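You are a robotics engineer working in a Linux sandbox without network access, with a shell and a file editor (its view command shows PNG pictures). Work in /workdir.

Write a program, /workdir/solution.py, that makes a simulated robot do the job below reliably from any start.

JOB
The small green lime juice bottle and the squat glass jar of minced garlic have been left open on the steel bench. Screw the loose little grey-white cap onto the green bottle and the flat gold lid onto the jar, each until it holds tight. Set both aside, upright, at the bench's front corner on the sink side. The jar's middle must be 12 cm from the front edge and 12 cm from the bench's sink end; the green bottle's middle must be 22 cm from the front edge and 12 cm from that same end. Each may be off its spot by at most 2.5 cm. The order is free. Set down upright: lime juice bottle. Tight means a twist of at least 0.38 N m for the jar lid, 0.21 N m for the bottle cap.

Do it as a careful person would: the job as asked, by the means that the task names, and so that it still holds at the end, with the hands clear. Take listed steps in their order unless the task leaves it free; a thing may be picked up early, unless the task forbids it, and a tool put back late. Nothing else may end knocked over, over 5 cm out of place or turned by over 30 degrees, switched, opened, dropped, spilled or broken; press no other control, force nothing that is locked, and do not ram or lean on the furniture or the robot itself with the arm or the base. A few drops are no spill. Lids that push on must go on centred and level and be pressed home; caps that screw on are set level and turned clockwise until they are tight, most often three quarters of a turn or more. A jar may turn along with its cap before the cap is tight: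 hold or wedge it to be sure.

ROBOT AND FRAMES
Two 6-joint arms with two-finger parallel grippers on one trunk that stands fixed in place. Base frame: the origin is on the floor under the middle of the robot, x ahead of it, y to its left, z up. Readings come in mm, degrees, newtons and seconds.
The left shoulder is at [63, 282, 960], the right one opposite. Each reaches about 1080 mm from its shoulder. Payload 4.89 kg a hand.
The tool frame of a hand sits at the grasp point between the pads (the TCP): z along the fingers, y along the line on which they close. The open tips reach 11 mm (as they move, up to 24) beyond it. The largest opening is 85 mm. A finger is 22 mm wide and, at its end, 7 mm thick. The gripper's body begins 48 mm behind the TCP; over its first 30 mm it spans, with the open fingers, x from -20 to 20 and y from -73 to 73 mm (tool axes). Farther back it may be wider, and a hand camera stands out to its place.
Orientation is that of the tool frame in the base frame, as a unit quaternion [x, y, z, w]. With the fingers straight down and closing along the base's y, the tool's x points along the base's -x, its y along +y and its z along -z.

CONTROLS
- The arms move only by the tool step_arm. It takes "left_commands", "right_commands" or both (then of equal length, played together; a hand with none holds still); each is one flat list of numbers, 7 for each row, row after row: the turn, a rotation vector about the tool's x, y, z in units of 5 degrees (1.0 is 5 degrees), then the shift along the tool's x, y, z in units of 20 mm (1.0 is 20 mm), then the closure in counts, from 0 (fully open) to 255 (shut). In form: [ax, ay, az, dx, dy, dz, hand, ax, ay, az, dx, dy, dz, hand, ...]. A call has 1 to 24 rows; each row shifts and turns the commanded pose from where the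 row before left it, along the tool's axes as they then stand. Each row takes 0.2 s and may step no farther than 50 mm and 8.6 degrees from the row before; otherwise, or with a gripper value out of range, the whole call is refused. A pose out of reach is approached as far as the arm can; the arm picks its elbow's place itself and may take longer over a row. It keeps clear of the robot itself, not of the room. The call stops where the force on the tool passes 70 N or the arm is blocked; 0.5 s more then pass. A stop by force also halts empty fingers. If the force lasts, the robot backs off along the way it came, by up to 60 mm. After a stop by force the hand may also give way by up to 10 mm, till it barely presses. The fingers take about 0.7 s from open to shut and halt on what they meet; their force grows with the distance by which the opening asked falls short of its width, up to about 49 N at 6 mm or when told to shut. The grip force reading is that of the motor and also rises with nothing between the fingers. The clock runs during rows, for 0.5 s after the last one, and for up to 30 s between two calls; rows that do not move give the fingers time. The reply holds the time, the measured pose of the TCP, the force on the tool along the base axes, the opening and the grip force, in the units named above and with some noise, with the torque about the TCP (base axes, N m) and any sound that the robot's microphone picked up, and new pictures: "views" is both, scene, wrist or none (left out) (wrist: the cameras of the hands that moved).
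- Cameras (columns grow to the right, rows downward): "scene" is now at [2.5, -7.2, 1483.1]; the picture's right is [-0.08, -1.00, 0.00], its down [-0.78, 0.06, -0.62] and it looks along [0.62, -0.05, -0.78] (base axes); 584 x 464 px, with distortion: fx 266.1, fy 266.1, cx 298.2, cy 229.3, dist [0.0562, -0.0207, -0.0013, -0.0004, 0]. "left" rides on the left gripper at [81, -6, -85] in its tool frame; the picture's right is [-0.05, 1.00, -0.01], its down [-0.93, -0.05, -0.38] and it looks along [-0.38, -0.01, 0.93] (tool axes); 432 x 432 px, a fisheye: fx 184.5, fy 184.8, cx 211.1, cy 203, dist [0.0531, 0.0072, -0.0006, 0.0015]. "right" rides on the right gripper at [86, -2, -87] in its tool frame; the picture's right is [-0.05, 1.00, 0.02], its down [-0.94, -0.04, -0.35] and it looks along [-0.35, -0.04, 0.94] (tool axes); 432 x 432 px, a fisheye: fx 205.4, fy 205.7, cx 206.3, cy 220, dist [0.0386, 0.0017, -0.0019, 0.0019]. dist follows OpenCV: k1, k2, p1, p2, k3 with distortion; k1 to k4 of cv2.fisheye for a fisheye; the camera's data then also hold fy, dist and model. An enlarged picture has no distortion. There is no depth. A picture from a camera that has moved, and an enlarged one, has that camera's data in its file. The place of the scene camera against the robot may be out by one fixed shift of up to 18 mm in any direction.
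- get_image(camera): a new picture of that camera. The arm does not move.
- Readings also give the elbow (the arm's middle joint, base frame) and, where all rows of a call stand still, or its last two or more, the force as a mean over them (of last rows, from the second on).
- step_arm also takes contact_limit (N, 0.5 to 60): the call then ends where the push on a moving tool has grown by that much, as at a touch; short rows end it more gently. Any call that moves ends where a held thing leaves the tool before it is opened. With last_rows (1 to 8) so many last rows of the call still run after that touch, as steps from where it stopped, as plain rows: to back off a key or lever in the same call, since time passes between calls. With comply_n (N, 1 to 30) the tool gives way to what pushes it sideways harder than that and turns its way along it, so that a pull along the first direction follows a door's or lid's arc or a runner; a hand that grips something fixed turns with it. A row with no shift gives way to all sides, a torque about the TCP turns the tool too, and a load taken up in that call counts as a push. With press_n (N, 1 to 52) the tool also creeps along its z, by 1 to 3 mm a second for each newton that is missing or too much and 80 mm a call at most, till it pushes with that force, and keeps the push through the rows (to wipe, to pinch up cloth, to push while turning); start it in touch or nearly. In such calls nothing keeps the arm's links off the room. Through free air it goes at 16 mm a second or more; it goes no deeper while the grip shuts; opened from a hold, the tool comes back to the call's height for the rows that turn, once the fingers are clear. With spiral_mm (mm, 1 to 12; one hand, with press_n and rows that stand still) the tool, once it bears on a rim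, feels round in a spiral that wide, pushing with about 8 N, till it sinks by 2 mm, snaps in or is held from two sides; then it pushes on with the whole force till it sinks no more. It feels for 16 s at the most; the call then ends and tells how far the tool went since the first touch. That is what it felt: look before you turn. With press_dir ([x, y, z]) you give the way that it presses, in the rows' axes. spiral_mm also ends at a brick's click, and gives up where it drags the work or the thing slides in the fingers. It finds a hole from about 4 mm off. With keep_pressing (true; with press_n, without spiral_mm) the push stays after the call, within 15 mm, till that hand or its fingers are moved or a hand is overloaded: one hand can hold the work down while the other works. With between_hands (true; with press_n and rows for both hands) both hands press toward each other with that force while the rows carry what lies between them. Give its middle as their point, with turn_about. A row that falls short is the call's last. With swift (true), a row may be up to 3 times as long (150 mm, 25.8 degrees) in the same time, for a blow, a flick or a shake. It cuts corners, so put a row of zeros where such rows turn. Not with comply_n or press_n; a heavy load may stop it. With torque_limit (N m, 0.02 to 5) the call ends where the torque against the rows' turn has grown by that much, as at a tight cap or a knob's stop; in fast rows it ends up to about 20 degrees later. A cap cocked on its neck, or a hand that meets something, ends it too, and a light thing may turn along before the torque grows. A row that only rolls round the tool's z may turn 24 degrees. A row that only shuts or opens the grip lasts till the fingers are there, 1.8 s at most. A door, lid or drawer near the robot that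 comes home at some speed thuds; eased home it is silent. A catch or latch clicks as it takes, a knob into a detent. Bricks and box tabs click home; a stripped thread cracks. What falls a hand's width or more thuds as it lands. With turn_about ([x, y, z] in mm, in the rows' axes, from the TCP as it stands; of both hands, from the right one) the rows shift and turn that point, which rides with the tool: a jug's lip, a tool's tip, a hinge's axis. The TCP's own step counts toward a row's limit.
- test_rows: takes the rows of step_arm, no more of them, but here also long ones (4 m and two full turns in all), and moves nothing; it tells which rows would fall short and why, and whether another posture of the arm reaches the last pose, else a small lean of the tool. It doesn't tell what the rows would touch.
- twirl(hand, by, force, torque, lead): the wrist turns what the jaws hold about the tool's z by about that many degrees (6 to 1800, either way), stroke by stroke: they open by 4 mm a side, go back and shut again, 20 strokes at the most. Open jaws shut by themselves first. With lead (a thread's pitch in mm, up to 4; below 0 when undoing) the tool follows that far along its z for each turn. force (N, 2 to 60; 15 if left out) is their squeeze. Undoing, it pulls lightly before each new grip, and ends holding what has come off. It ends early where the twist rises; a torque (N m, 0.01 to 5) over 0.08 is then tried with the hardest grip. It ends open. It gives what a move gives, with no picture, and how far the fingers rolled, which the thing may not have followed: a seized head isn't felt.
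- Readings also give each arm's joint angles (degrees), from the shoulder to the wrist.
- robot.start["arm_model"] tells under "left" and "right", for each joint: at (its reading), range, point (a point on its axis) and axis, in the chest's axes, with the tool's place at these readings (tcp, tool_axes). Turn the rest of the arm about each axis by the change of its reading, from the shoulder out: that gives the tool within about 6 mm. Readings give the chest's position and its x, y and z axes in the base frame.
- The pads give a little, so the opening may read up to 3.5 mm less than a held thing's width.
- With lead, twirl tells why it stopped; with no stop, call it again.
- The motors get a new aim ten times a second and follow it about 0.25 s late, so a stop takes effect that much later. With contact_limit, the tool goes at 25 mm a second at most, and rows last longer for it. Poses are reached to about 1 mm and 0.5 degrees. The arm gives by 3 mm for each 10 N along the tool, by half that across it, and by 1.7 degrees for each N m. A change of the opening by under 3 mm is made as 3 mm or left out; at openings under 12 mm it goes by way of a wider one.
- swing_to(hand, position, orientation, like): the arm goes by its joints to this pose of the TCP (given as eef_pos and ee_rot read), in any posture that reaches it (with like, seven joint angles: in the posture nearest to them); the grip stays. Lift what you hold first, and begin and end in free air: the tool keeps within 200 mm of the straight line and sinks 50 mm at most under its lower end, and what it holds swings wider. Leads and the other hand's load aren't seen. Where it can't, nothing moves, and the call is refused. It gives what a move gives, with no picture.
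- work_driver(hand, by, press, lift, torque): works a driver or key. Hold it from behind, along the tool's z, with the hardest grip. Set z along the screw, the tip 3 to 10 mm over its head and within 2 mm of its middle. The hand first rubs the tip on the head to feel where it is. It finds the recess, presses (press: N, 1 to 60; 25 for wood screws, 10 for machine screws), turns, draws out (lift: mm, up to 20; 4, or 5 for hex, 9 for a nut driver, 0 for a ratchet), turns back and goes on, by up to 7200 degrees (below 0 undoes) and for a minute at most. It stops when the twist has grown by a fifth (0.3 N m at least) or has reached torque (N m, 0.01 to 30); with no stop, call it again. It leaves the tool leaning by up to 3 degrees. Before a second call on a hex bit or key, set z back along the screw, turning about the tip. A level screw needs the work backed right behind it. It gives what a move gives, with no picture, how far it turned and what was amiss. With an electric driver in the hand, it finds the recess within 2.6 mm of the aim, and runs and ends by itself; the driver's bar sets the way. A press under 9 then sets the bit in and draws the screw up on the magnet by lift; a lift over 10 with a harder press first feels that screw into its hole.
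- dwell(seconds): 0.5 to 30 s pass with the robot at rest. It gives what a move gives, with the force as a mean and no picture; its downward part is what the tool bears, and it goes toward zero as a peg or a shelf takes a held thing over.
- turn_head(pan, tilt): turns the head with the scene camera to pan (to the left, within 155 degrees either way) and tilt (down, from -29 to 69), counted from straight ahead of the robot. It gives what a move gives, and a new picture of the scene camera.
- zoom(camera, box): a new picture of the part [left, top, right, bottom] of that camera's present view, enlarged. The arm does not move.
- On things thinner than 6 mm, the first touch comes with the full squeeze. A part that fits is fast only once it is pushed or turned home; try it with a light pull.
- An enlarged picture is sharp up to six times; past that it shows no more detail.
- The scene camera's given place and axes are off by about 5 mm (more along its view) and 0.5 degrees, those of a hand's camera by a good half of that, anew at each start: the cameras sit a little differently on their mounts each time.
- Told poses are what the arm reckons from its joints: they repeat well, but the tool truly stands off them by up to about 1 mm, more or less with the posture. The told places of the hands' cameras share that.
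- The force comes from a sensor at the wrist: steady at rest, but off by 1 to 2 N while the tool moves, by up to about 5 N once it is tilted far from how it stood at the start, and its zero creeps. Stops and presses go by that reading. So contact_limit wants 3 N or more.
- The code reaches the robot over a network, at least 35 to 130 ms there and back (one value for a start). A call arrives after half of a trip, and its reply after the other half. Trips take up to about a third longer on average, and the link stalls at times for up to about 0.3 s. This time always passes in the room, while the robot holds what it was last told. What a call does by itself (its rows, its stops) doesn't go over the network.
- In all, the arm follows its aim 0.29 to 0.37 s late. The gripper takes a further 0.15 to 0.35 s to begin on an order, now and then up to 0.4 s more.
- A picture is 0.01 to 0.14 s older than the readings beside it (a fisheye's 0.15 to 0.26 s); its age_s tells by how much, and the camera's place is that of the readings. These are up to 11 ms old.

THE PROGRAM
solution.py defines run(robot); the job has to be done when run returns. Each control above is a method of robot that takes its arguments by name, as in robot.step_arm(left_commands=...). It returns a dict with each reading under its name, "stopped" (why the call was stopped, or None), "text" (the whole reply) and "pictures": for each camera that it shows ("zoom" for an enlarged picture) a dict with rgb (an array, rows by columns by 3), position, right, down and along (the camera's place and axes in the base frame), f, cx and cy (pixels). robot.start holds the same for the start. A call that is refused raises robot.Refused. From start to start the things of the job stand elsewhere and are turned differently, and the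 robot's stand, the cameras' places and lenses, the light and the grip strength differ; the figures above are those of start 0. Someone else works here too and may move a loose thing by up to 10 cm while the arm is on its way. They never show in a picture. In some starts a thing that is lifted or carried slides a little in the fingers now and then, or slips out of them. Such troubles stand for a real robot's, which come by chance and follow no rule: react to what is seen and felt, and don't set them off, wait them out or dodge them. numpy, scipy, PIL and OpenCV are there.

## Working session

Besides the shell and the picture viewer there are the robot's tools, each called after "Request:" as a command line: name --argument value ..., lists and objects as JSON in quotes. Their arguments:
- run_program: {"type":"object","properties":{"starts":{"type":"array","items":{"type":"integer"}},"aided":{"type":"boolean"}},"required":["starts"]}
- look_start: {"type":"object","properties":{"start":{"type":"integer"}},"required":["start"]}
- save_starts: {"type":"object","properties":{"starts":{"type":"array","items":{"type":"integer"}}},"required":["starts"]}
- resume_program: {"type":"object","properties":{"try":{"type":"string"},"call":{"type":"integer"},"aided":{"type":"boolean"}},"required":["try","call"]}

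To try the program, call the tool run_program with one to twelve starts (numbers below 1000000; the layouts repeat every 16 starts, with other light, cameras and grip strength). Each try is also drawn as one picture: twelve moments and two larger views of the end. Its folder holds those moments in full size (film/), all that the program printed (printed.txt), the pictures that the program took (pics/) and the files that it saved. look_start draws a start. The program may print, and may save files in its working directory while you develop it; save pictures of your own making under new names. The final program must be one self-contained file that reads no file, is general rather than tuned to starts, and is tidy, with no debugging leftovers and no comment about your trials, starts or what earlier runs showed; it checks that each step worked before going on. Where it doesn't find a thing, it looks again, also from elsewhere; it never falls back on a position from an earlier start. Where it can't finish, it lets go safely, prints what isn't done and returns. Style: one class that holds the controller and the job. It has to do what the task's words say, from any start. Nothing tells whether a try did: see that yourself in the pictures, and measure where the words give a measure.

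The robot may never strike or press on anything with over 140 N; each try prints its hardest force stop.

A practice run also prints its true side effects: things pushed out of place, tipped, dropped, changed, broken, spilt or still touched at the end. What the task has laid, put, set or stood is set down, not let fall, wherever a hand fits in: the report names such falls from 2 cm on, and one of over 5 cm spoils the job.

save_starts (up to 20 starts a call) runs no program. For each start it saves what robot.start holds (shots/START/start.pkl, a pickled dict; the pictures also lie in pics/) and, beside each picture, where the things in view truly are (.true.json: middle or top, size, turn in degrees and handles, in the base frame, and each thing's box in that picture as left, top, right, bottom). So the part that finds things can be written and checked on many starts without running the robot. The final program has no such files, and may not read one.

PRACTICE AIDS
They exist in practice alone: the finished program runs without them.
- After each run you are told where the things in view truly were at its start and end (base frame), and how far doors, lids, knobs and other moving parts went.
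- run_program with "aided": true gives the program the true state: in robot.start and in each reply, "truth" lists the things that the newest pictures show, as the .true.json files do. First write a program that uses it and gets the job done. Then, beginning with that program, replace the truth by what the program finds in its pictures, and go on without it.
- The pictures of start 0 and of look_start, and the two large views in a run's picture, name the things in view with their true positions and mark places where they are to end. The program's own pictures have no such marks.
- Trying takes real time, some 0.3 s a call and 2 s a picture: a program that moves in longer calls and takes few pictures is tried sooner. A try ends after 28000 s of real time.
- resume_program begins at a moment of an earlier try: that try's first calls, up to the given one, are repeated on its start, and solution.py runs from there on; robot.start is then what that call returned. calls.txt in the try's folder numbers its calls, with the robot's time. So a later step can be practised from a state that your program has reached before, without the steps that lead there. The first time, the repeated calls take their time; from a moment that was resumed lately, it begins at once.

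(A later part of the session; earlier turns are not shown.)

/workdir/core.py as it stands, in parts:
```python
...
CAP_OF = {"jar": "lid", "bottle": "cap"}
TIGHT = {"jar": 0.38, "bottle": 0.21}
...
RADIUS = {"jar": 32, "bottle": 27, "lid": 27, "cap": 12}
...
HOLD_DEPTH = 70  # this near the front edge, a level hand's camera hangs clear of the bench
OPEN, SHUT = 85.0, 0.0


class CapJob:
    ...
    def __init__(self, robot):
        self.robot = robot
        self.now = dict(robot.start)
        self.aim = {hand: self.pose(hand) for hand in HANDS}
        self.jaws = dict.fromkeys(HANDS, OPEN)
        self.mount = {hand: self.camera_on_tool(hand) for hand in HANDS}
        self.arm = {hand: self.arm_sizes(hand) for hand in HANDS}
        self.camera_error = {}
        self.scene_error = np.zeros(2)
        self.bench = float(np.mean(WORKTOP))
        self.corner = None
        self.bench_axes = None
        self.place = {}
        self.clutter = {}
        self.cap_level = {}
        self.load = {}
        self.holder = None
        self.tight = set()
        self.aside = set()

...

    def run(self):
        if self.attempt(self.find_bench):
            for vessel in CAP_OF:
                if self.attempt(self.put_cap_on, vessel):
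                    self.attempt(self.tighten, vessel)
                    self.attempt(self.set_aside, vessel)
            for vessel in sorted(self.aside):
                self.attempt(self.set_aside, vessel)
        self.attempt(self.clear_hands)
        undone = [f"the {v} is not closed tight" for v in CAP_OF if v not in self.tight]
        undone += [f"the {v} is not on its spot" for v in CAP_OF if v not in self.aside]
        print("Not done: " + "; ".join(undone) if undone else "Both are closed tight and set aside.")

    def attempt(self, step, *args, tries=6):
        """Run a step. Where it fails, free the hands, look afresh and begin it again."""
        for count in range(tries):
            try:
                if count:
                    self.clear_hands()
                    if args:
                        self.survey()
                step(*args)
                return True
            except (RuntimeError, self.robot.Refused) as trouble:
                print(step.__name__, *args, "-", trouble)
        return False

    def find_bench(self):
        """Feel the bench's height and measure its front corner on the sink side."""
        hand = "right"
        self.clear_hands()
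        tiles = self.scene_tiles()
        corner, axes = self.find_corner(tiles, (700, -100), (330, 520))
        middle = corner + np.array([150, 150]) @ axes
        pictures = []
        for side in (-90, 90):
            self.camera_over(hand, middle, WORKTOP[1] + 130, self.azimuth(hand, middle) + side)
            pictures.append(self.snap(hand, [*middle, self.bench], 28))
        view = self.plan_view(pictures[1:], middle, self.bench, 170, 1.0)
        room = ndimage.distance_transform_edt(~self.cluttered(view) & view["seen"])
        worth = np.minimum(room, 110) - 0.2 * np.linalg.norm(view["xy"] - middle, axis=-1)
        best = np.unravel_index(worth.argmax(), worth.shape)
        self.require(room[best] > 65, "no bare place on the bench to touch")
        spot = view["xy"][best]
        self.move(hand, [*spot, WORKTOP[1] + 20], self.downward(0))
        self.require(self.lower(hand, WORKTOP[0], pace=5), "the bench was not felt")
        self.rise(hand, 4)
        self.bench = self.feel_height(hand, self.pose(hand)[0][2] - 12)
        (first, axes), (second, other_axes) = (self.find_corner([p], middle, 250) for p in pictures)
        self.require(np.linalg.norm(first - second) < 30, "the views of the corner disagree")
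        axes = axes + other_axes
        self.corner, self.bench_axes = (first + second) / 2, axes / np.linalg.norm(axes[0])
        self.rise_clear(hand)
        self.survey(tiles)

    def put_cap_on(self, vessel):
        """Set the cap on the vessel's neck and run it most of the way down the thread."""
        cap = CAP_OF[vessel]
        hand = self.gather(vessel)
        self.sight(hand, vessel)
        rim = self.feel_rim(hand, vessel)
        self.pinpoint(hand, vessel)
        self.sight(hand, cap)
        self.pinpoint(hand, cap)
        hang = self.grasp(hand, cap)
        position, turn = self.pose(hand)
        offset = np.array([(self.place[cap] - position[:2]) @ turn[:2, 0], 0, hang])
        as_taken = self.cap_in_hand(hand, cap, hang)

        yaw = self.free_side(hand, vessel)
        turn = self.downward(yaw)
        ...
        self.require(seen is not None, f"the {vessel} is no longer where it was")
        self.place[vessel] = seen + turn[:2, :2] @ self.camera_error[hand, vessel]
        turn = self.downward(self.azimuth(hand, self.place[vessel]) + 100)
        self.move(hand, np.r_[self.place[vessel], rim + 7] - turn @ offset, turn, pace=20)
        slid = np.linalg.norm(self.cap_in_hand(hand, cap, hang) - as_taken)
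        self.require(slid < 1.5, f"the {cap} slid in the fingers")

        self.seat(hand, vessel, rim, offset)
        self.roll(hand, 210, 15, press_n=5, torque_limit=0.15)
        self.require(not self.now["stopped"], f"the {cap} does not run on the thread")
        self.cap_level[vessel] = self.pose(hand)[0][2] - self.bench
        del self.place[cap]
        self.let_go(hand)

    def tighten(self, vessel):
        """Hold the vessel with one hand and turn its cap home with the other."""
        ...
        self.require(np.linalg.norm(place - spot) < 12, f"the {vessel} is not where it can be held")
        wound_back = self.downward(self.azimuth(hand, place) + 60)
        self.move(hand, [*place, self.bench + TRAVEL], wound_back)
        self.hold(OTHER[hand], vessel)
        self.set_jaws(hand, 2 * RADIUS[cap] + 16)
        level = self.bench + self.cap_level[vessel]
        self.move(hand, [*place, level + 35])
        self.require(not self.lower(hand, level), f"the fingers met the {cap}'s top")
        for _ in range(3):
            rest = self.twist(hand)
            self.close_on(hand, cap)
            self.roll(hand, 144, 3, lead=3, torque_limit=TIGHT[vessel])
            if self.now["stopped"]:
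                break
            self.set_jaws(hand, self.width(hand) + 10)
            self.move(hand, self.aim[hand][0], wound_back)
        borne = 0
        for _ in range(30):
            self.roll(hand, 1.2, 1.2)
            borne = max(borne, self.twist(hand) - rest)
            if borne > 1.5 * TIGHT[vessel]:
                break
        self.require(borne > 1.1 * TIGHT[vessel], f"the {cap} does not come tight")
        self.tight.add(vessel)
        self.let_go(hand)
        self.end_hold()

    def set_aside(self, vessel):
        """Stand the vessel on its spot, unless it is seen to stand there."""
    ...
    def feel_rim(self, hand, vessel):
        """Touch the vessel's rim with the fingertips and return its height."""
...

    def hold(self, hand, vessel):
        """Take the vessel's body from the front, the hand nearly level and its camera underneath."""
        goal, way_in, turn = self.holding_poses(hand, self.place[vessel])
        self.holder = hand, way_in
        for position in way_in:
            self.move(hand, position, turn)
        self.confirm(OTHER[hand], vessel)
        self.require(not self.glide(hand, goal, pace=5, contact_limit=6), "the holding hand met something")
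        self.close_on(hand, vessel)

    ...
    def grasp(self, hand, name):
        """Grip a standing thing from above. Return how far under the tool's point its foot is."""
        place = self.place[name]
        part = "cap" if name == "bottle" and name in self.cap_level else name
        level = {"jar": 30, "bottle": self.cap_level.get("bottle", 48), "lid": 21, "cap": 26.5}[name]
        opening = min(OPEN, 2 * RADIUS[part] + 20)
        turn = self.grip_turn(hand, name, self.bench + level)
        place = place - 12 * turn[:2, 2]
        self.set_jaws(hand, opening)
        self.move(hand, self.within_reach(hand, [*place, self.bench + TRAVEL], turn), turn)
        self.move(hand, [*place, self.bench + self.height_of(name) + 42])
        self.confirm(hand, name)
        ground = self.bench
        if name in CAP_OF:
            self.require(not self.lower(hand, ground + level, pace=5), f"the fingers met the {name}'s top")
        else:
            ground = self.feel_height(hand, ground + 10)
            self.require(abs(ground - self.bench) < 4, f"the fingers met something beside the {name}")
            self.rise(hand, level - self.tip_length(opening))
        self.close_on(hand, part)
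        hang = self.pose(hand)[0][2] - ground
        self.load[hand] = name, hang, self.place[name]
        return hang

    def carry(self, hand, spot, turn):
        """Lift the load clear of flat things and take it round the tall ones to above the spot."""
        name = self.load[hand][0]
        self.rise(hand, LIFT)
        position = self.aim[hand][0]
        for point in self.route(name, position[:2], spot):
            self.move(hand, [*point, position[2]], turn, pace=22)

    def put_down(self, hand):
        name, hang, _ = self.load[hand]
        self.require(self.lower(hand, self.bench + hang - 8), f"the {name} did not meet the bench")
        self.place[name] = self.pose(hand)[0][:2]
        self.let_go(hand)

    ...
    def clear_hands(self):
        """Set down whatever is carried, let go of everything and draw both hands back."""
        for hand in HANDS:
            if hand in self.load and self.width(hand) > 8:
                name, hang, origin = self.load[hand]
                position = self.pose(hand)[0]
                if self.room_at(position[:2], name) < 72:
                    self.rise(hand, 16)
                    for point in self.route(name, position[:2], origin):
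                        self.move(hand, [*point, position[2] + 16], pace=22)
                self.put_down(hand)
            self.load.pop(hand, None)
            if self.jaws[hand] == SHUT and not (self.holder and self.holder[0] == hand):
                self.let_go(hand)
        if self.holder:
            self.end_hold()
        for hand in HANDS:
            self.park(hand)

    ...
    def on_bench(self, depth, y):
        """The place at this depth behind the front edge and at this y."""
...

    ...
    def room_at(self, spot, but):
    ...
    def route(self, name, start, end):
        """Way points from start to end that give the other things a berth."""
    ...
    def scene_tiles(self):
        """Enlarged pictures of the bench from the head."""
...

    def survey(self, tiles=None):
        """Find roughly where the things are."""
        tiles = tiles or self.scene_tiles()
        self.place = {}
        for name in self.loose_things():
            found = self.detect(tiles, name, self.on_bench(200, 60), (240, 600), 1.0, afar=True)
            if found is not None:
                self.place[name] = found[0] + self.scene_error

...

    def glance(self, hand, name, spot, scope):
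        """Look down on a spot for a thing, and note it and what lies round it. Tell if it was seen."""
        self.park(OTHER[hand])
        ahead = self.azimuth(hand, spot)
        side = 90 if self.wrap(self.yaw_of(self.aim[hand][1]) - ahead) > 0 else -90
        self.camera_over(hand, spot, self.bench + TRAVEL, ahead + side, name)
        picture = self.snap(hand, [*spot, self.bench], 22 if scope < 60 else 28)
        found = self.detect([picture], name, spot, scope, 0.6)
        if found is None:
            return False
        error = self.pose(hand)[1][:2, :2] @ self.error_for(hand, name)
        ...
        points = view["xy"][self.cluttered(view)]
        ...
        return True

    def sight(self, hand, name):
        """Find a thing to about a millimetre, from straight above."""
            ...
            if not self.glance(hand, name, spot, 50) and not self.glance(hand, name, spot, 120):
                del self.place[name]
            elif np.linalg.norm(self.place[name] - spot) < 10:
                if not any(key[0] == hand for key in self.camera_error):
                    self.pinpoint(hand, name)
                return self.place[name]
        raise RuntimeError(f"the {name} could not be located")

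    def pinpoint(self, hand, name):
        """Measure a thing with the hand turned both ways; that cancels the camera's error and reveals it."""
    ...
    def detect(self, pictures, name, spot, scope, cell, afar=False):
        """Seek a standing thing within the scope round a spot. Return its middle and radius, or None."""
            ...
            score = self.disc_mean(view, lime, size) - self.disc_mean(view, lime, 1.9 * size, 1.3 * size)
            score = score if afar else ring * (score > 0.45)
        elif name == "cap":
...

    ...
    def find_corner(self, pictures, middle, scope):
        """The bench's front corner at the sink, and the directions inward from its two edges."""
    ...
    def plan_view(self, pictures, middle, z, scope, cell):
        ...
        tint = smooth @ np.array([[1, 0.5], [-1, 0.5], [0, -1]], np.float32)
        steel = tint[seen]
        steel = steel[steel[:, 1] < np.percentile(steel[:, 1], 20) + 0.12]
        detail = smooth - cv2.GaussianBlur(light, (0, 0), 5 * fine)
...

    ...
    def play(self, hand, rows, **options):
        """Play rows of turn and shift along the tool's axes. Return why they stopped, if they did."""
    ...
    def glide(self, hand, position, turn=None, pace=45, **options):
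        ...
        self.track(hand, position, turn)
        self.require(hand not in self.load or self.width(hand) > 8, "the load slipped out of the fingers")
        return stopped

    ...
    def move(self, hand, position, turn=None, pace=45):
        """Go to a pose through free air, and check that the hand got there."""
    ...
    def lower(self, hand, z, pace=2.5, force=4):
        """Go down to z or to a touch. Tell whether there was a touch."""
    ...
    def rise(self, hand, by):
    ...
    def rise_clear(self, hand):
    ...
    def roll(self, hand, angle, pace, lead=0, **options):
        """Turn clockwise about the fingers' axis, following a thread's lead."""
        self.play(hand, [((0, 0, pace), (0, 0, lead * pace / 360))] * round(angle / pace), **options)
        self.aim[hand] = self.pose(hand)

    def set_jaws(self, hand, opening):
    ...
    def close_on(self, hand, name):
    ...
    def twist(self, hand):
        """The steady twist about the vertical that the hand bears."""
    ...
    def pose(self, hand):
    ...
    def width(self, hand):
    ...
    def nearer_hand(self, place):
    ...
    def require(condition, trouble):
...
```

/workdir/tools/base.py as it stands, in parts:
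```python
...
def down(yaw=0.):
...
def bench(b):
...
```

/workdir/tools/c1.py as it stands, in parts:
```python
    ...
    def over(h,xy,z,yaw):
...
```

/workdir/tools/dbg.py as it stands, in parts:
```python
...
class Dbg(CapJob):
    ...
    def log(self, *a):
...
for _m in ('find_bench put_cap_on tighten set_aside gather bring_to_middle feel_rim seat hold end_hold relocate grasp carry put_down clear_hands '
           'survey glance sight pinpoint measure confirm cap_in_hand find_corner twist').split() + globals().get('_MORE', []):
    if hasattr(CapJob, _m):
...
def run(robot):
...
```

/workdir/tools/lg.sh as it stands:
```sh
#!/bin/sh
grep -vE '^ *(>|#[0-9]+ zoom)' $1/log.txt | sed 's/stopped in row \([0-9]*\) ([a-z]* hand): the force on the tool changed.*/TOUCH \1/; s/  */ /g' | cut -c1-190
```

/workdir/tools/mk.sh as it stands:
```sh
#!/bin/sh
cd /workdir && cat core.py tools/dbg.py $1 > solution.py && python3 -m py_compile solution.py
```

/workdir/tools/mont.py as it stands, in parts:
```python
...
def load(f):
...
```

View /tmp/m.png

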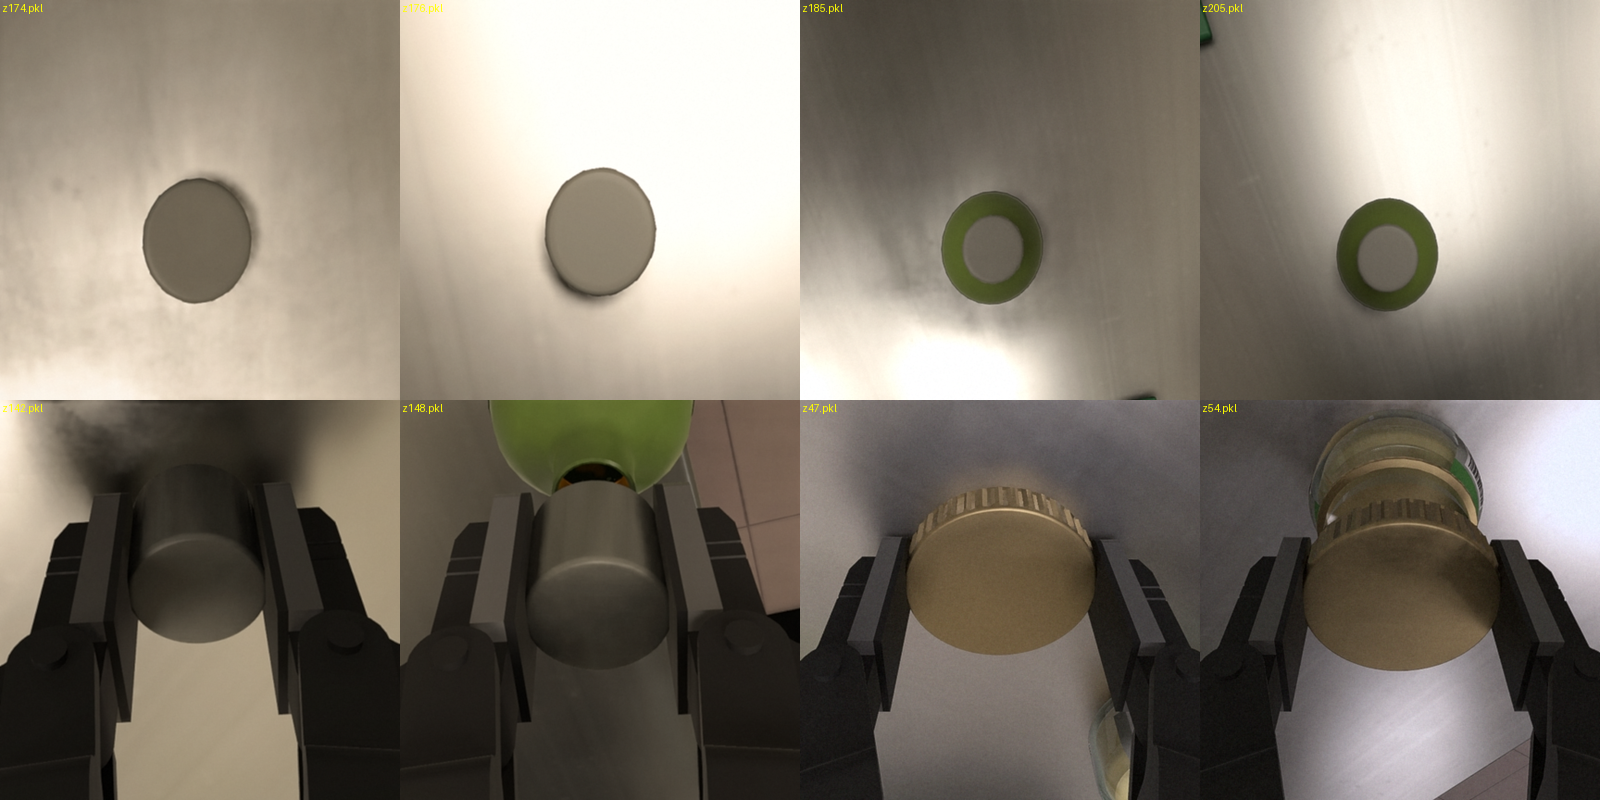

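```bash
cd /workdir && cat > tools/st.py <<'E'
import sys,re,numpy as np
N={'lid':'jar lid','jar':'garlic jar','bottle':'lime juice bottle','cap':'bottle cap'}
w=lambda a:(a+180)%360-180
for d in sys.argv[1:]:
    T={}; out=[]; z=None; st={}
    for l in open(d+'/log.txt'):
        l=l.strip()
        m=re.match(r'T (.*?) (\[.*?\]) yaw (\S+) tilt (\S+)',l)
        if m: T[m[1]]=(np.array(eval(m[2])),float(m[3]),m[4])
        m=re.match(r'#\d+ t\d+ [lr] \d+ (\{.*?\})? ?(\[.*?\])',l)
        if m:
            z=eval(m[2])[2]
            if 'press_n' in l: st['dz']=z-st['z']
        m=re.match(r'< seat \w+ (\w+)',l)
        if m: v=m[1]; c='lid' if v=='jar' else 'cap'; st=dict(z=z,v=T[N[v]][1],c=T[N[c]][1],p=T[N[v]][0])
        if l.startswith('< put_cap_on'): out.append(f"{v}: along {w(st['v']-T[N[v]][1]):.0f} dz {st.get('dz',0):.1f} shift {np.linalg.norm(T[N[v]][0]-st['p']):.0f}")
        if l.startswith('< tighten'): out.append(f"total {(st['c']-T[N[c]][1]-st['v']+T[N[v]][1])%360:.0f} |")
    print(d,*out)
E
python3 tools/st.py runs/010_start0 runs/011_start*
```

```text
runs/010_start0 jar: along 13 dz -1.9 shift 1 total 270 | bottle: along 6 dz -2.1 shift 1 total 270 |
runs/011_start1 jar: along 6 dz -2.3 shift 0 total 269 | bottle: along 0 dz -2.6 shift 1 total 271 |
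runs/011_start2 jar: along 2 dz -2.4 shift 1 total 269 | bottle: along 0 dz -2.3 shift 0 total 270 |
runs/011_start3 jar: along 1 dz -2.4 shift 1 total 270 | bottle: along 3 dz -2.4 shift 0 total 269 |
runs/011_start4 jar: along 0 dz -2.2 shift 0 total 270 | bottle: along 0 dz -2.4 shift 0 total 270 |
runs/011_start5 jar: along 2 dz -2.3 shift 0 total 270 | bottle: along 1 dz -2.2 shift 1
runs/011_start6 jar: along -150 dz -0.1 shift 1 total 270 | bottle: along 4 dz -2.7 shift 1 total 269 |
runs/011_start7 jar: along 9 dz -2.4 shift 1 total 270 | bottle: along 0 dz -2.3 shift 0 total 271 |
runs/011_start8 jar: along 1 dz -2.3 shift 1 total 271 | bottle: along 4 dz -2.3 shift 1
```

```bash
cd /workdir && for s in 1 2 3 4 5 6 7 8; do tools/lg.sh runs/011_start$s | grep -E 'press_n|torque_limit|< twist' | sed "s/{'press_n': 5, 'torque_limit': 0.15}/P/; s/{'torque_limit': 0\...}/L/; s/^ #[0-9]* t[0-9]* [lr] [0-9]* //; s/\[[-0-9.]*, [-0-9.]*, \([-0-9.]*\)\]/\1/g; s/stopped in row \([0-9]*\).*/S\1/; s/< twist [a-z]*//; s/ w [0-9.]*//" | tr '\n' ';'; echo; done
```

```text
P 930.3 yaw -80.9 F 5.2 M 0.04 ;  0.02;L 930.3 yaw 30.9 F 0.2 M 0.08 S24;  0.39;  0.67;P 974.3 yaw -128.4 F 4.0 M 0.03 ;  0.03;L 974.5 yaw -8.6 F -0.5 M 0.09 S13;  0.37;
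P 943.3 yaw -129.1 F 4.6 M 0.01 ;  0.02;L 942.7 yaw -40.6 F -1.0 M 0.0 S23;  0.14;  0.45;  0.68;P 983.1 yaw -114.4 F 3.2 M 0.02 ;  0.01;L 982.1 yaw -37.9 F -0.1 M 0.0 S23;  0.03;  0.29;  0.5;
P 948.0 yaw -130.5 F 3.5 M 0.01 ;  0.01;L 947.5 yaw -39.8 F -0.4 M 0.16 S23;  0.34;  0.67;P 987.8 yaw -129.7 F 4.1 M 0.03 ;  0.02;L 987.4 yaw -41.3 F -0.6 M 0.18 S23;  0.44;
P 965.5 yaw -61.6 F 3.7 M 0.01 ;  0.02;L 965.8 yaw -41.1 F -0.1 M 0.17 S23;  0.44;  0.77;P 1004.6 yaw -124.6 F 3.1 M 0.04 ;  0.03;L 1004.4 yaw -35.2 F 0.7 M 0.16 S21;  0.42;
P 927.9 yaw -69.5 F 3.5 M 0.01 ;  0.01;L 927.5 yaw 38.9 F -0.2 M 0.07 S23;  0.42;  0.69;P 966.1 yaw -130.2 F 4.5 M 0.01 ;
P 993.5 yaw -124.5 F 4.3 M 0.01 ;  0.02;L 993.8 yaw -49.1 F 0.3 M 0.05 ;L 993.4 yaw -121.1 F 0.0 M 0.05 ;  0.01;L 993.4 yaw -49.3 F 0.0 M 0.06 ;L 992.4 yaw -104.8 F 0.0 M 0.16 S21;  0.32;  0.73;P 1031.0 yaw -114.5 F 4.2 M 0.01 ;  0.02;L 1030.5 yaw -41.7 F 0.3 M 0.14 S24;  0.32;  0.67;
P 952.9 yaw -133.2 F 4.0 M 0.03 ;  0.04;L 951.9 yaw -45.4 F -0.3 M 0.15 S24;  0.34;  0.72;P 989.5 yaw -134.2 F 3.8 M 0.02 ;  0.03;L 989.0 yaw -35.3 F 0.0 M 0.17 S22;  0.41;
P 971.9 yaw -133.9 F 3.0 M 0.0 ;  -0.01;L 971.9 yaw -39.3 F 0.0 M 0.09 S23;  0.41;  0.59;P 1013.1 yaw -133.7 F 3.9 M 0.01 ;
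```

```bash
cd /workdir && python3 - <<'E'
s=open('core.py').read()
def rep(a,b,n=1):
    global s
    assert s.count(a)==n,(a,s.count(a))
    s=s.replace(a,b)
def between(a,b,new):
    global s
    i=s.index(a); j=s.index(b,i); s=s[:i]+new+s[j:]

between("    def run(self):","    def find_bench(self):",'''    def run(self):
        if self.attempt(self.find_bench):
            for name in RADIUS:
                self.attempt(self.find, name)
            for vessel in CAP_OF:
                self.attempt(self.finish, vessel)
            for vessel in sorted(self.aside):
                self.attempt(self.set_aside, vessel)
        self.attempt(self.clear_hands)
        undone = [f"the {v} is not closed tight" for v in CAP_OF if v not in self.tight]
        undone += [f"the {v} is not on its spot" for v in CAP_OF if v not in self.aside]
        print("Not done: " + "; ".join(undone) if undone else "Both are closed tight and set aside.")

    def attempt(self, step, *args):
        """Run a step. Where it fails, free the hands and begin it again, unless a thing is lost."""
        for count in range(TRIES):
            try:
                if count:
                    self.clear_hands()
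                step(*args)
                return True
            except (RuntimeError, self.robot.Refused) as trouble:
                print("Trouble:", trouble)
            except LookupError as trouble:
                print("Giving up:", trouble)
                break
        return False

    def finish(self, vessel):
        """Do what is left to do for one vessel."""
        if vessel not in self.cap_level:
            self.put_cap_on(vessel)
        if vessel not in self.tight:
            self.tighten(vessel)
        self.set_aside(vessel)

''')
rep("OPEN, SHUT = 85.0, 0.0\n","OPEN, SHUT = 85.0, 0.0\nTRIES = 14\n")
rep('''        self.rise_clear(hand)
        self.survey(tiles)
''','''        self.scene_error = self.corner - self.find_corner(tiles, (700, -100), (330, 520))[0]
        self.rise_clear(hand)
        self.survey(tiles)
''')
rep('''        self.roll(hand, 210, 15, press_n=5, torque_limit=0.15)
        self.require(not self.now["stopped"], f"the {cap} does not run on the thread")
        self.cap_level[vessel] = self.pose(hand)[0][2] - self.bench
''','''        self.start_thread(hand, cap)
        self.cap_level[vessel] = self.pose(hand)[0][2] - self.bench
        self.cap_width[vessel] = self.width(hand)
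''')
rep("        self.cap_level = {}\n","        self.cap_level = {}\n        self.cap_width = {}\n")
between('''        for _ in range(3):
            rest = self.twist(hand)''','''        self.require(borne > 1.1''','''        rest = self.twist(hand)
        self.set_jaws(hand, SHUT)
        if self.width(hand) < self.cap_width[vessel] - 3:
            del self.cap_level[vessel]
            raise RuntimeError(f"the {cap} has come off")
        for _ in range(3):
            if self.roll(hand, 144, 1.5, lead=3, torque_limit=TIGHT[vessel]):
                break
            self.regrip(hand, cap, wound_back)
        borne = 0
        for _ in range(40):
            self.roll(hand, 0.7, 0.7)
            borne = max(borne, self.twist(hand) - rest)
            if borne > 1.5 * TIGHT[vessel]:
                break
''')
rep('''    def hold(self, hand, vessel):''','''    def start_thread(self, hand, cap):
        """Turn the seated cap until it is felt to go down. The press keeps the vessel from turning along."""
        position, turn = self.aim[hand]
        sunk = 0
        for press in (10, 18, 26):
            self.roll(hand, 15, 3, press_n=press)
            before = self.pose(hand)[0][2]
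            jammed = self.roll(hand, 195, 15, press_n=press, torque_limit=0.15)
            sunk += before - self.pose(hand)[0][2]
            if sunk > 0.8:
                return
            if jammed:
                self.move(hand, position, turn)
                break
            self.regrip(hand, cap, turn)
        raise RuntimeError(f"the {cap} does not run on the thread")

    def regrip(self, hand, cap, turn):
        self.set_jaws(hand, self.width(hand) + 10)
        self.move(hand, self.aim[hand][0], turn)
        self.close_on(hand, cap)

    def hold(self, hand, vessel):''')
rep('''        level = {"jar": 30, "bottle": self.cap_level.get("bottle", 48), "lid": 21, "cap": 26.5}[name]
''','''        # A closed bottle is taken by the top of its cap: if it slips out, the fingers cannot drag it over.
        level = GRIP_LEVEL[name] if part == name else self.cap_level[name] + 9
''')
rep("BERTH = ","GRIP_LEVEL = {\"jar\": 30, \"bottle\": 48, \"lid\": 21, \"cap\": 26.5}  # of the tool's point over the foot\nBERTH = ")
rep('''        for point in self.route(name, position[:2], spot):
            self.move(hand, [*point, position[2]], turn, pace=22)
''','''        may_spill = name in CAP_OF and name not in self.cap_level
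        for point in self.route(name, position[:2], spot):
            self.move(hand, [*point, position[2]], turn, pace=8 if may_spill else 18)
''')
rep('''        name, hang, _ = self.load[hand]
        self.require(self.lower(hand, self.bench + hang - 8), f"the {name} did not meet the bench")
''','''        name = self.load[hand][0]
        self.require(self.lower(hand, self.bench + 10), f"the {name} did not meet the bench")
''')
rep('''            if hand in self.load and self.width(hand) > 8:
                name, hang, origin = self.load[hand]
                position = self.pose(hand)[0]
                if self.room_at(position[:2], name) < 72:
                    self.rise(hand, 16)
                    for point in self.route(name, position[:2], origin):
                        self.move(hand, [*point, position[2] + 16], pace=22)
                self.put_down(hand)
            self.load.pop(hand, None)
''','''            if hand in self.load:
                name, origin, turn = self.load[hand]
                if self.room_at(self.pose(hand)[0][:2], name) < 72:
                    self.carry(hand, origin, turn)
                self.put_down(hand)
''')
rep('''        hang = self.pose(hand)[0][2] - ground
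        self.load[hand] = name, hang, self.place[name]
        return hang
''','''        self.load[hand] = name, place, turn
        return self.pose(hand)[0][2] - ground
''')
rep('''        self.require(hand not in self.load or self.width(hand) > 8, "the load slipped out of the fingers")
''','''        if hand in self.load and (self.width(hand) < 8 or "left the tool" in (stopped or "")):
            name = self.load.pop(hand)[0]
            self.place[name] = self.pose(hand)[0][:2]
            raise RuntimeError(f"the {name} slipped out of the fingers")
''')
rep('''        """Turn clockwise about the fingers' axis, following a thread's lead."""
        self.play(hand, [((0, 0, pace), (0, 0, lead * pace / 360))] * round(angle / pace), **options)
        self.aim[hand] = self.pose(hand)
''','''        """Turn clockwise about the fingers' axis, following a thread's lead. Tell whether it was stopped."""
        stopped = self.play(hand, [((0, 0, pace), (0, 0, lead * pace / 360))] * round(angle / pace), **options)
        self.aim[hand] = self.pose(hand)
        return bool(stopped)
''')
between("    def survey(self","    def glance(self",'''    def survey(self, tiles):
        """Note roughly where the head sees the things whose places are not known."""
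        fitted = [CAP_OF[vessel] for vessel in self.cap_level]
        for name in RADIUS:
            if name not in self.place and name not in fitted:
                found = self.detect(tiles, name, self.on_bench(200, 60), (240, 600), 1.0, afar=True)
                if found is not None:
                    self.place[name] = found[0] + self.scene_error

    def find(self, name):
        """See a thing from above: where it was, else where the head sees it, else anywhere on the bench."""
        def seen_at(spot):
            return self.glance(self.nearer_hand(spot), name, spot, 120)

        if name in self.place and seen_at(self.place.pop(name)):
            return
        self.clear_hands()
        self.survey(self.scene_tiles())
        spots = [self.place.pop(name)] if name in self.place else []
        spots += [self.on_bench(depth, y) for y in (0, -160, -320, 160, 320, 480) for depth in (90, 250)]
        if not any(seen_at(spot) for spot in spots):
            raise LookupError(f"the {name} was not found")

    def whereabouts(self, name):
        if name not in self.place:
            self.find(name)
        return self.place[name]

''')
rep('''                del self.place[name]
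            elif np.linalg.norm(self.place[name] - spot) < 10:''','''                del self.place[name]
                break
            if np.linalg.norm(self.place[name] - spot) < 10:''')
rep('raise RuntimeError(f"the {name} could not be located")','raise RuntimeError(f"the {name} is no longer where it was")')
rep("ring * (score > 0.45)","ring * (score > 0.3)")
rep('''        steel = tint[seen]
''','''        whiteness = smooth.min(axis=-1)[seen]
        steel = tint[seen][whiteness <= max(np.log(200), np.percentile(whiteness, 30))]
''')
rep('''        self.sight(hand, vessel)
        rim = self.feel_rim(hand, vessel)
        self.pinpoint(hand, vessel)
''','''        sighted = self.sight(hand, vessel)
        rim = self.feel_rim(hand, vessel)
        self.pinpoint(hand, vessel)
        self.require(np.linalg.norm(self.place[vessel] - sighted) < 4, f"the {vessel} is no longer where it was")
''')
open('core.py','w').write(s)
d=open('tools/dbg.py').read()
d=d.replace("'survey glance","'find start_thread survey glance")
open('tools/dbg.py','w').write(d)
E
tools/mk.sh
```

```text
(no output)
```

Request:
run_program --starts '[4,6,8,9,10,11,12,13,14,15]' --aided true

```text
start 4: the program ran to its end; ended at 434 s after 243 calls; force stops 0; side effects: none; picture: runs/012_start4/film.png
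truly, at the start (base frame, mm): lime juice bottle middle [650.0, 270.0, 946.0], turned -173.0 degrees; garlic jar middle [584.0, 86.0, 927.0], turned 70.0 degrees; packing bench top [905.0, 356.0, 904.0], turned -89.0 degrees; jar lid middle [623.0, -99.0, 909.0], turned -102.0 degrees; bottle cap middle [620.0, 338.0, 915.0], turned -136.0 degrees; returned clamshell lid middle [835.0, 412.0, 969.0], turned to -0.0 degrees (shut 0.0, open 150.0); mouldy strawberry middle [815.0, 388.0, 921.0], turned -157.0 degrees; strawberry middle [796.0, 450.0, 923.0], turned 27.0 degrees; strawberry middle [838.0, 363.0, 923.0], turned 26.0 degrees; returned clamshell middle [835.0, 412.0, 928.0], turned -63.0 degrees; strawberry middle [830.0, 458.0, 923.0], turned -155.0 degrees; strawberry middle [855.0, 428.0, 922.0], turned 27.0 degrees
truly, at the end (base frame, mm): lime juice bottle middle [709.0, -347.0, 946.0], turned 143.0 degrees; garlic jar middle [608.0, -350.0, 927.0], turned 61.0 degrees; packing bench top [905.0, 356.0, 904.0], turned -89.0 degrees; jar lid middle [608.0, -350.0, 949.0], turned 154.0 degrees; bottle cap middle [709.0, -347.0, 988.0], turned 24.0 degrees
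truly, parts that move: returned clamshell lid turns from 0 (shut) to 150 (open) degrees: -0 at the start, -0 to -0 on the way, -0 at the end; top supply cabinet drawer slides from 0 (shut) to 475 (open) mm: 0 at the start, 0 to 0 on the way, 0 at the end; second supply cabinet drawer slides from 0 (shut) to 475 (open) mm: 0 at the start, 0 to 0 on the way, 0 at the end; empty clamshell lid turns from 0 (shut) to 150 (open) degrees: -0 at the start, -0 to -0 on the way, -0 at the end
Both are closed tight and set aside.
calls 243 t 433.7 cpu 23 ['jar probes 3', 'jar twist 0.66/4', 'bottle probes 1', 'bottle twist 0.43/4'] {'jar': [607.86, -349.59], 'bottle': [707.85, -348.06]}

start 6: the program ran to its end; ended at 448 s after 240 calls; force stops 0; side effects: none; picture: runs/012_start6/film.png
truly, at the start (base frame, mm): lime juice bottle middle [748.0, 367.0, 971.0], turned 105.0 degrees; garlic jar middle [745.0, 246.0, 952.0], turned 161.0 degrees; packing bench top [944.0, 442.0, 927.0], turned -84.0 degrees; bottle cap middle [656.0, 418.0, 938.0], turned -30.0 degrees
truly, at the end (base frame, mm): lime juice bottle middle [802.0, -301.0, 971.0], turned 124.0 degrees; garlic jar middle [704.0, -314.0, 952.0], turned -115.0 degrees; packing bench top [944.0, 442.0, 927.0], turned -84.0 degrees; jar lid middle [704.0, -314.0, 975.0], turned -51.0 degrees
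truly, parts that move: top supply cabinet drawer slides from 0 (shut) to 489 (open) mm: 0 at the start, 0 to 0 on the way, 0 at the end; second supply cabinet drawer slides from 0 (shut) to 489 (open) mm: 0 at the start, 0 to 0 on the way, 0 at the end; returned clamshell lid turns from 0 (shut) to 150 (open) degrees: -0 at the start, -0 to -0 on the way, -0 at the end; empty clamshell lid turns from 0 (shut) to 150 (open) degrees: -0 at the start, -0 to -0 on the way, -0 at the end
Both are closed tight and set aside.
calls 240 t 448.2 cpu 23 ['jar probes 1', 'jar twist 0.61/4', 'bottle probes 1', 'bottle twist 0.36/3'] {'jar': [703.11, -314.87], 'bottle': [802.39, -302.9]}

start 8: the program ran to its end; ended at 558 s after 306 calls; force stops 0; side effects: none; picture: runs/012_start8/film.png
truly, at the start (base frame, mm): lime juice bottle middle [548.0, 206.0, 953.0], turned 89.0 degrees; garlic jar middle [663.0, 156.0, 933.0], turned 49.0 degrees; packing bench top [961.0, 336.0, 909.0], turned -92.0 degrees; jar lid middle [654.0, -107.0, 914.0], turned -37.0 degrees; bottle cap middle [679.0, 333.0, 921.0], turned -82.0 degrees
truly, at the end (base frame, mm): lime juice bottle middle [726.0, -353.0, 953.0], turned 91.0 degrees; garlic jar middle [624.0, -349.0, 933.0], turned -30.0 degrees; packing bench top [961.0, 336.0, 909.0], turned -92.0 degrees; jar lid middle [624.0, -349.0, 955.0], turned 167.0 degrees; bottle cap middle [726.0, -353.0, 997.0], turned 24.0 degrees
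truly, parts that move: top supply cabinet drawer slides from 0 (shut) to 475 (open) mm: 0 at the start, 0 to 0 on the way, 0 at the end; second supply cabinet drawer slides from 0 (shut) to 475 (open) mm: 0 at the start, 0 to 0 on the way, 0 at the end; returned clamshell lid turns from 0 (shut) to 150 (open) degrees: -0 at the start, -0 to -0 on the way, -0 at the end; empty clamshell lid turns from 0 (shut) to 150 (open) degrees: -0 at the start, -0 to -0 on the way, -0 at the end
Trouble: the cap slid in the fingers
Trouble: the bottle slipped out of the fingers
Trouble: the bottle slipped out of the fingers
Both are closed tight and set aside.
calls 306 t 557.7 cpu 26 ['jar probes 2', 'jar twist 0.74/5', 'bottle probes 1', 'bottle twist 0.45/4'] {'jar': [625.24, -348.79], 'bottle': [725.15, -352.93]}

start 9: the program ran to its end; ended at 480 s after 251 calls; force stops 0; side effects: none; picture: runs/012_start9/film.png
truly, at the start (base frame, mm): lime juice bottle middle [810.0, 244.0, 964.0], turned 147.0 degrees; garlic jar middle [685.0, 189.0, 942.0], turned -174.0 degrees; packing bench top [978.0, 410.0, 918.0], turned -88.0 degrees; bottle cap middle [690.0, 411.0, 930.0], turned -106.0 degrees; jar lid middle [693.0, -64.0, 924.0], turned -140.0 degrees
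truly, at the end (base frame, mm): lime juice bottle middle [782.0, -325.0, 964.0], turned 146.0 degrees; garlic jar middle [683.0, -330.0, 942.0], turned 111.0 degrees; packing bench top [978.0, 410.0, 918.0], turned -88.0 degrees; jar lid middle [683.0, -330.0, 965.0], turned -38.0 degrees; bottle cap middle [782.0, -325.0, 1008.0], turned 70.0 degrees
truly, parts that move: top supply cabinet drawer slides from 0 (shut) to 489 (open) mm: 0 at the start, 0 to 0 on the way, 0 at the end; second supply cabinet drawer slides from 0 (shut) to 489 (open) mm: 0 at the start, 0 to 0 on the way, 0 at the end; returned clamshell lid turns from 0 (shut) to 150 (open) degrees: -0 at the start, -0 to -0 on the way, -0 at the end; empty clamshell lid turns from 0 (shut) to 150 (open) degrees: -0 at the start, -0 to -0 on the way, -0 at the end
Trouble: the bottle is off its spot
Both are closed tight and set aside.
calls 251 t 479.5 cpu 23 ['jar probes 2', 'jar twist 0.63/4', 'bottle probes 1', 'bottle twist 0.40/3'] {'jar': [682.67, -329.32], 'bottle': [782.56, -324.74]}

start 10: the program ran to its end; ended at 508 s after 280 calls; force stops 0; side effects: none; picture: runs/012_start10/film.png
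truly, at the start (base frame, mm): lime juice bottle middle [757.0, 385.0, 941.0], turned 136.0 degrees; garlic jar middle [757.0, 262.0, 921.0], turned -122.0 degrees; packing bench top [937.0, 460.0, 897.0], turned -86.0 degrees; bottle cap middle [666.0, 439.0, 909.0], turned -44.0 degrees; jar lid middle [678.0, -7.0, 902.0], turned -32.0 degrees
truly, at the end (base frame, mm): lime juice bottle middle [781.0, -256.0, 941.0], turned -139.0 degrees; garlic jar middle [681.0, -267.0, 921.0], turned -34.0 degrees; packing bench top [937.0, 460.0, 897.0], turned -86.0 degrees; jar lid middle [681.0, -267.0, 943.0], turned -2.0 degrees
truly, parts that move: top supply cabinet drawer slides from 0 (shut) to 475 (open) mm: 0 at the start, 0 to 0 on the way, 0 at the end; second supply cabinet drawer slides from 0 (shut) to 475 (open) mm: 0 at the start, 0 to 0 on the way, 0 at the end; returned clamshell lid turns from 0 (shut) to 150 (open) degrees: -0 at the start, -0 to -0 on the way, -0 at the end; empty clamshell lid turns from 0 (shut) to 150 (open) degrees: -0 at the start, -0 to -0 on the way, -0 at the end
Trouble: the bottle is not where it can be held
Both are closed tight and set aside.
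calls 280 t 507.9 cpu 24 ['jar probes 1', 'jar twist 0.59/14', 'bottle probes 1', 'bottle twist 0.53/4'] {'jar': [680.35, -265.58], 'bottle': [779.95, -256.64]}

start 11: the program ran to its end; ended at 449 s after 234 calls; force stops 0; side effects: none; picture: runs/012_start11/film.png
truly, at the start (base frame, mm): lime juice bottle middle [860.0, 235.0, 962.0], turned -46.0 degrees; garlic jar middle [786.0, -19.0, 942.0], turned -46.0 degrees; jar lid middle [709.0, -110.0, 923.0], turned -104.0 degrees
truly, at the end (base frame, mm): lime juice bottle middle [778.0, -377.0, 962.0], turned -52.0 degrees; garlic jar middle [676.0, -377.0, 942.0], turned -135.0 degrees; packing bench top [1008.0, 339.0, 917.0], turned -91.0 degrees; jar lid middle [676.0, -377.0, 965.0], turned 0.0 degrees; bottle cap middle [778.0, -377.0, 1007.0], turned 78.0 degrees
truly, parts that move: top supply cabinet drawer slides from 0 (shut) to 487 (open) mm: 0 at the start, 0 to 0 on the way, 0 at the end; second supply cabinet drawer slides from 0 (shut) to 487 (open) mm: 0 at the start, 0 to 0 on the way, 0 at the end; returned clamshell lid turns from 0 (shut) to 150 (open) degrees: -0 at the start, -0 to -0 on the way, -0 at the end; empty clamshell lid turns from 0 (shut) to 150 (open) degrees: -0 at the start, -0 to -0 on the way, -0 at the end
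Both are closed tight and set aside.
calls 234 t 448.9 cpu 23 ['jar probes 1', 'jar twist 0.68/5', 'bottle probes 1', 'bottle twist 0.53/4'] {'jar': [677.11, -375.87], 'bottle': [777.1, -377.18]}

start 12: the program ran to its end; ended at 475 s after 261 calls; force stops 0; side effects: none; picture: runs/012_start12/film.png
truly, at the start (base frame, mm): lime juice bottle middle [670.0, 157.0, 979.0], turned 114.0 degrees; garlic jar middle [736.0, 20.0, 962.0], turned 174.0 degrees; packing bench top [976.0, 399.0, 937.0], turned -87.0 degrees
truly, at the end (base frame, mm): lime juice bottle middle [793.0, -339.0, 979.0], turned 36.0 degrees; garlic jar middle [694.0, -342.0, 962.0], turned -180.0 degrees; packing bench top [976.0, 399.0, 937.0], turned -87.0 degrees; jar lid middle [694.0, -342.0, 986.0], turned 152.0 degrees; bottle cap middle [793.0, -339.0, 1021.0], turned -29.0 degrees
truly, parts that move: top supply cabinet drawer slides from 0 (shut) to 490 (open) mm: 0 at the start, 0 to 0 on the way, 0 at the end; second supply cabinet drawer slides from 0 (shut) to 490 (open) mm: 0 at the start, 0 to 0 on the way, 0 at the end; returned clamshell lid turns from 0 (shut) to 150 (open) degrees: -0 at the start, -0 to -0 on the way, -0 at the end; empty clamshell lid turns from 0 (shut) to 150 (open) degrees: -0 at the start, -0 to -0 on the way, -0 at the end
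Trouble: the fingers felt nothing
Trouble: the left hand fell short of its goal
Trouble: the jar slipped out of the fingers
Both are closed tight and set aside.
calls 261 t 475.0 cpu 25 ['jar probes 1', 'jar twist 0.75/5', 'bottle probes 1', 'bottle twist 0.31/3'] {'jar': [693.05, -341.05], 'bottle': [792.88, -335.16]}

start 13: the program ran to its end; ended at 424 s after 232 calls; force stops 0; side effects: none; picture: runs/012_start13/film.png
truly, at the start (base frame, mm): lime juice bottle middle [600.0, 121.0, 914.0], turned 152.0 degrees; garlic jar middle [561.0, -119.0, 894.0], turned -103.0 degrees; packing bench top [983.0, 225.0, 872.0], turned -96.0 degrees; bottle cap middle [714.0, 261.0, 883.0], turned -67.0 degrees; jar lid middle [670.0, -165.0, 877.0], turned -134.0 degrees; stirring paddle middle [831.0, -59.0, 877.0], turned -56.0 degrees
truly, at the end (base frame, mm): lime juice bottle middle [716.0, -420.0, 914.0], turned 140.0 degrees; garlic jar middle [615.0, -410.0, 894.0], turned 164.0 degrees; packing bench top [983.0, 225.0, 872.0], turned -96.0 degrees; jar lid middle [615.0, -410.0, 914.0], turned -19.0 degrees; bottle cap middle [716.0, -420.0, 955.0], turned 101.0 degrees
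truly, parts that move: top supply cabinet drawer slides from 0 (shut) to 460 (open) mm: 0 at the start, 0 to 0 on the way, 0 at the end; second supply cabinet drawer slides from 0 (shut) to 460 (open) mm: 0 at the start, 0 to 0 on the way, 0 at the end; returned clamshell lid turns from 0 (shut) to 150 (open) degrees: -0 at the start, -0 to -0 on the way, -0 at the end; empty clamshell lid turns from 0 (shut) to 150 (open) degrees: -0 at the start, -0 to -0 on the way, -0 at the end
Both are closed tight and set aside.
calls 232 t 423.6 cpu 23 ['jar probes 1', 'jar twist 0.74/5', 'bottle probes 1', 'bottle twist 0.35/3'] {'jar': [616.84, -409.91], 'bottle': [716.29, -420.36]}

start 14: the program ran to its end; ended at 454 s after 243 calls; force stops 0; side effects: none; picture: runs/012_start14/film.png
truly, at the start (base frame, mm): lime juice bottle middle [683.0, 135.0, 924.0], turned -152.0 degrees; garlic jar middle [631.0, 40.0, 904.0], turned -11.0 degrees; packing bench top [956.0, 325.0, 881.0], turned -88.0 degrees; jar lid middle [694.0, -125.0, 886.0], turned -122.0 degrees; bottle cap middle [676.0, 307.0, 892.0], turned -83.0 degrees; stirring paddle middle [815.0, -58.0, 885.0], turned -80.0 degrees
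truly, at the end (base frame, mm): lime juice bottle middle [785.0, -357.0, 924.0], turned 139.0 degrees; garlic jar middle [684.0, -360.0, 904.0], turned 18.0 degrees; packing bench top [956.0, 325.0, 881.0], turned -88.0 degrees; jar lid middle [684.0, -360.0, 925.0], turned 141.0 degrees
truly, parts that move: top supply cabinet drawer slides from 0 (shut) to 462 (open) mm: 0 at the start, 0 to 0 on the way, 0 at the end; second supply cabinet drawer slides from 0 (shut) to 462 (open) mm: 0 at the start, 0 to 0 on the way, 0 at the end; returned clamshell lid turns from 0 (shut) to 150 (open) degrees: -0 at the start, -0 to -0 on the way, -0 at the end; empty clamshell lid turns from 0 (shut) to 150 (open) degrees: -0 at the start, -0 to -0 on the way, -0 at the end
Both are closed tight and set aside.
calls 243 t 454.4 cpu 23 ['jar probes 4', 'jar twist 0.60/4', 'bottle probes 1', 'bottle twist 0.33/3'] {'jar': [685.04, -359.18], 'bottle': [784.98, -355.69]}

start 15: the program ran to its end; ended at 442 s after 236 calls; force stops 0; side effects: none; picture: runs/012_start15/film.png
truly, at the start (base frame, mm): lime juice bottle middle [591.0, 150.0, 945.0], turned -124.0 degrees; garlic jar middle [617.0, -89.0, 928.0], turned -45.0 degrees; packing bench top [956.0, 399.0, 905.0], turned -86.0 degrees; bottle cap middle [690.0, 371.0, 916.0], turned -136.0 degrees; jar lid middle [715.0, -64.0, 910.0], turned -101.0 degrees
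truly, at the end (base frame, mm): lime juice bottle middle [801.0, -313.0, 945.0], turned -48.0 degrees; garlic jar middle [702.0, -321.0, 928.0], turned -109.0 degrees; packing bench top [956.0, 399.0, 905.0], turned -86.0 degrees; jar lid middle [702.0, -321.0, 949.0], turned 83.0 degrees
truly, parts that move: top supply cabinet drawer slides from 0 (shut) to 475 (open) mm: 0 at the start, 0 to 0 on the way, 0 at the end; second supply cabinet drawer slides from 0 (shut) to 475 (open) mm: 0 at the start, 0 to 0 on the way, 0 at the end; returned clamshell lid turns from 0 (shut) to 150 (open) degrees: -0 at the start, -0 to -0 on the way, -0 at the end; empty clamshell lid turns from 0 (shut) to 150 (open) degrees: -0 at the start, -0 to -0 on the way, -0 at the end
Trouble: the jar slipped out of the fingers
Both are closed tight and set aside.
calls 236 t 441.6 cpu 23 ['jar probes 1', 'jar twist 0.77/5', 'bottle probes 1', 'bottle twist 0.33/3'] {'jar': [701.59, -320.86], 'bottle': [801.3, -313.24]}
```

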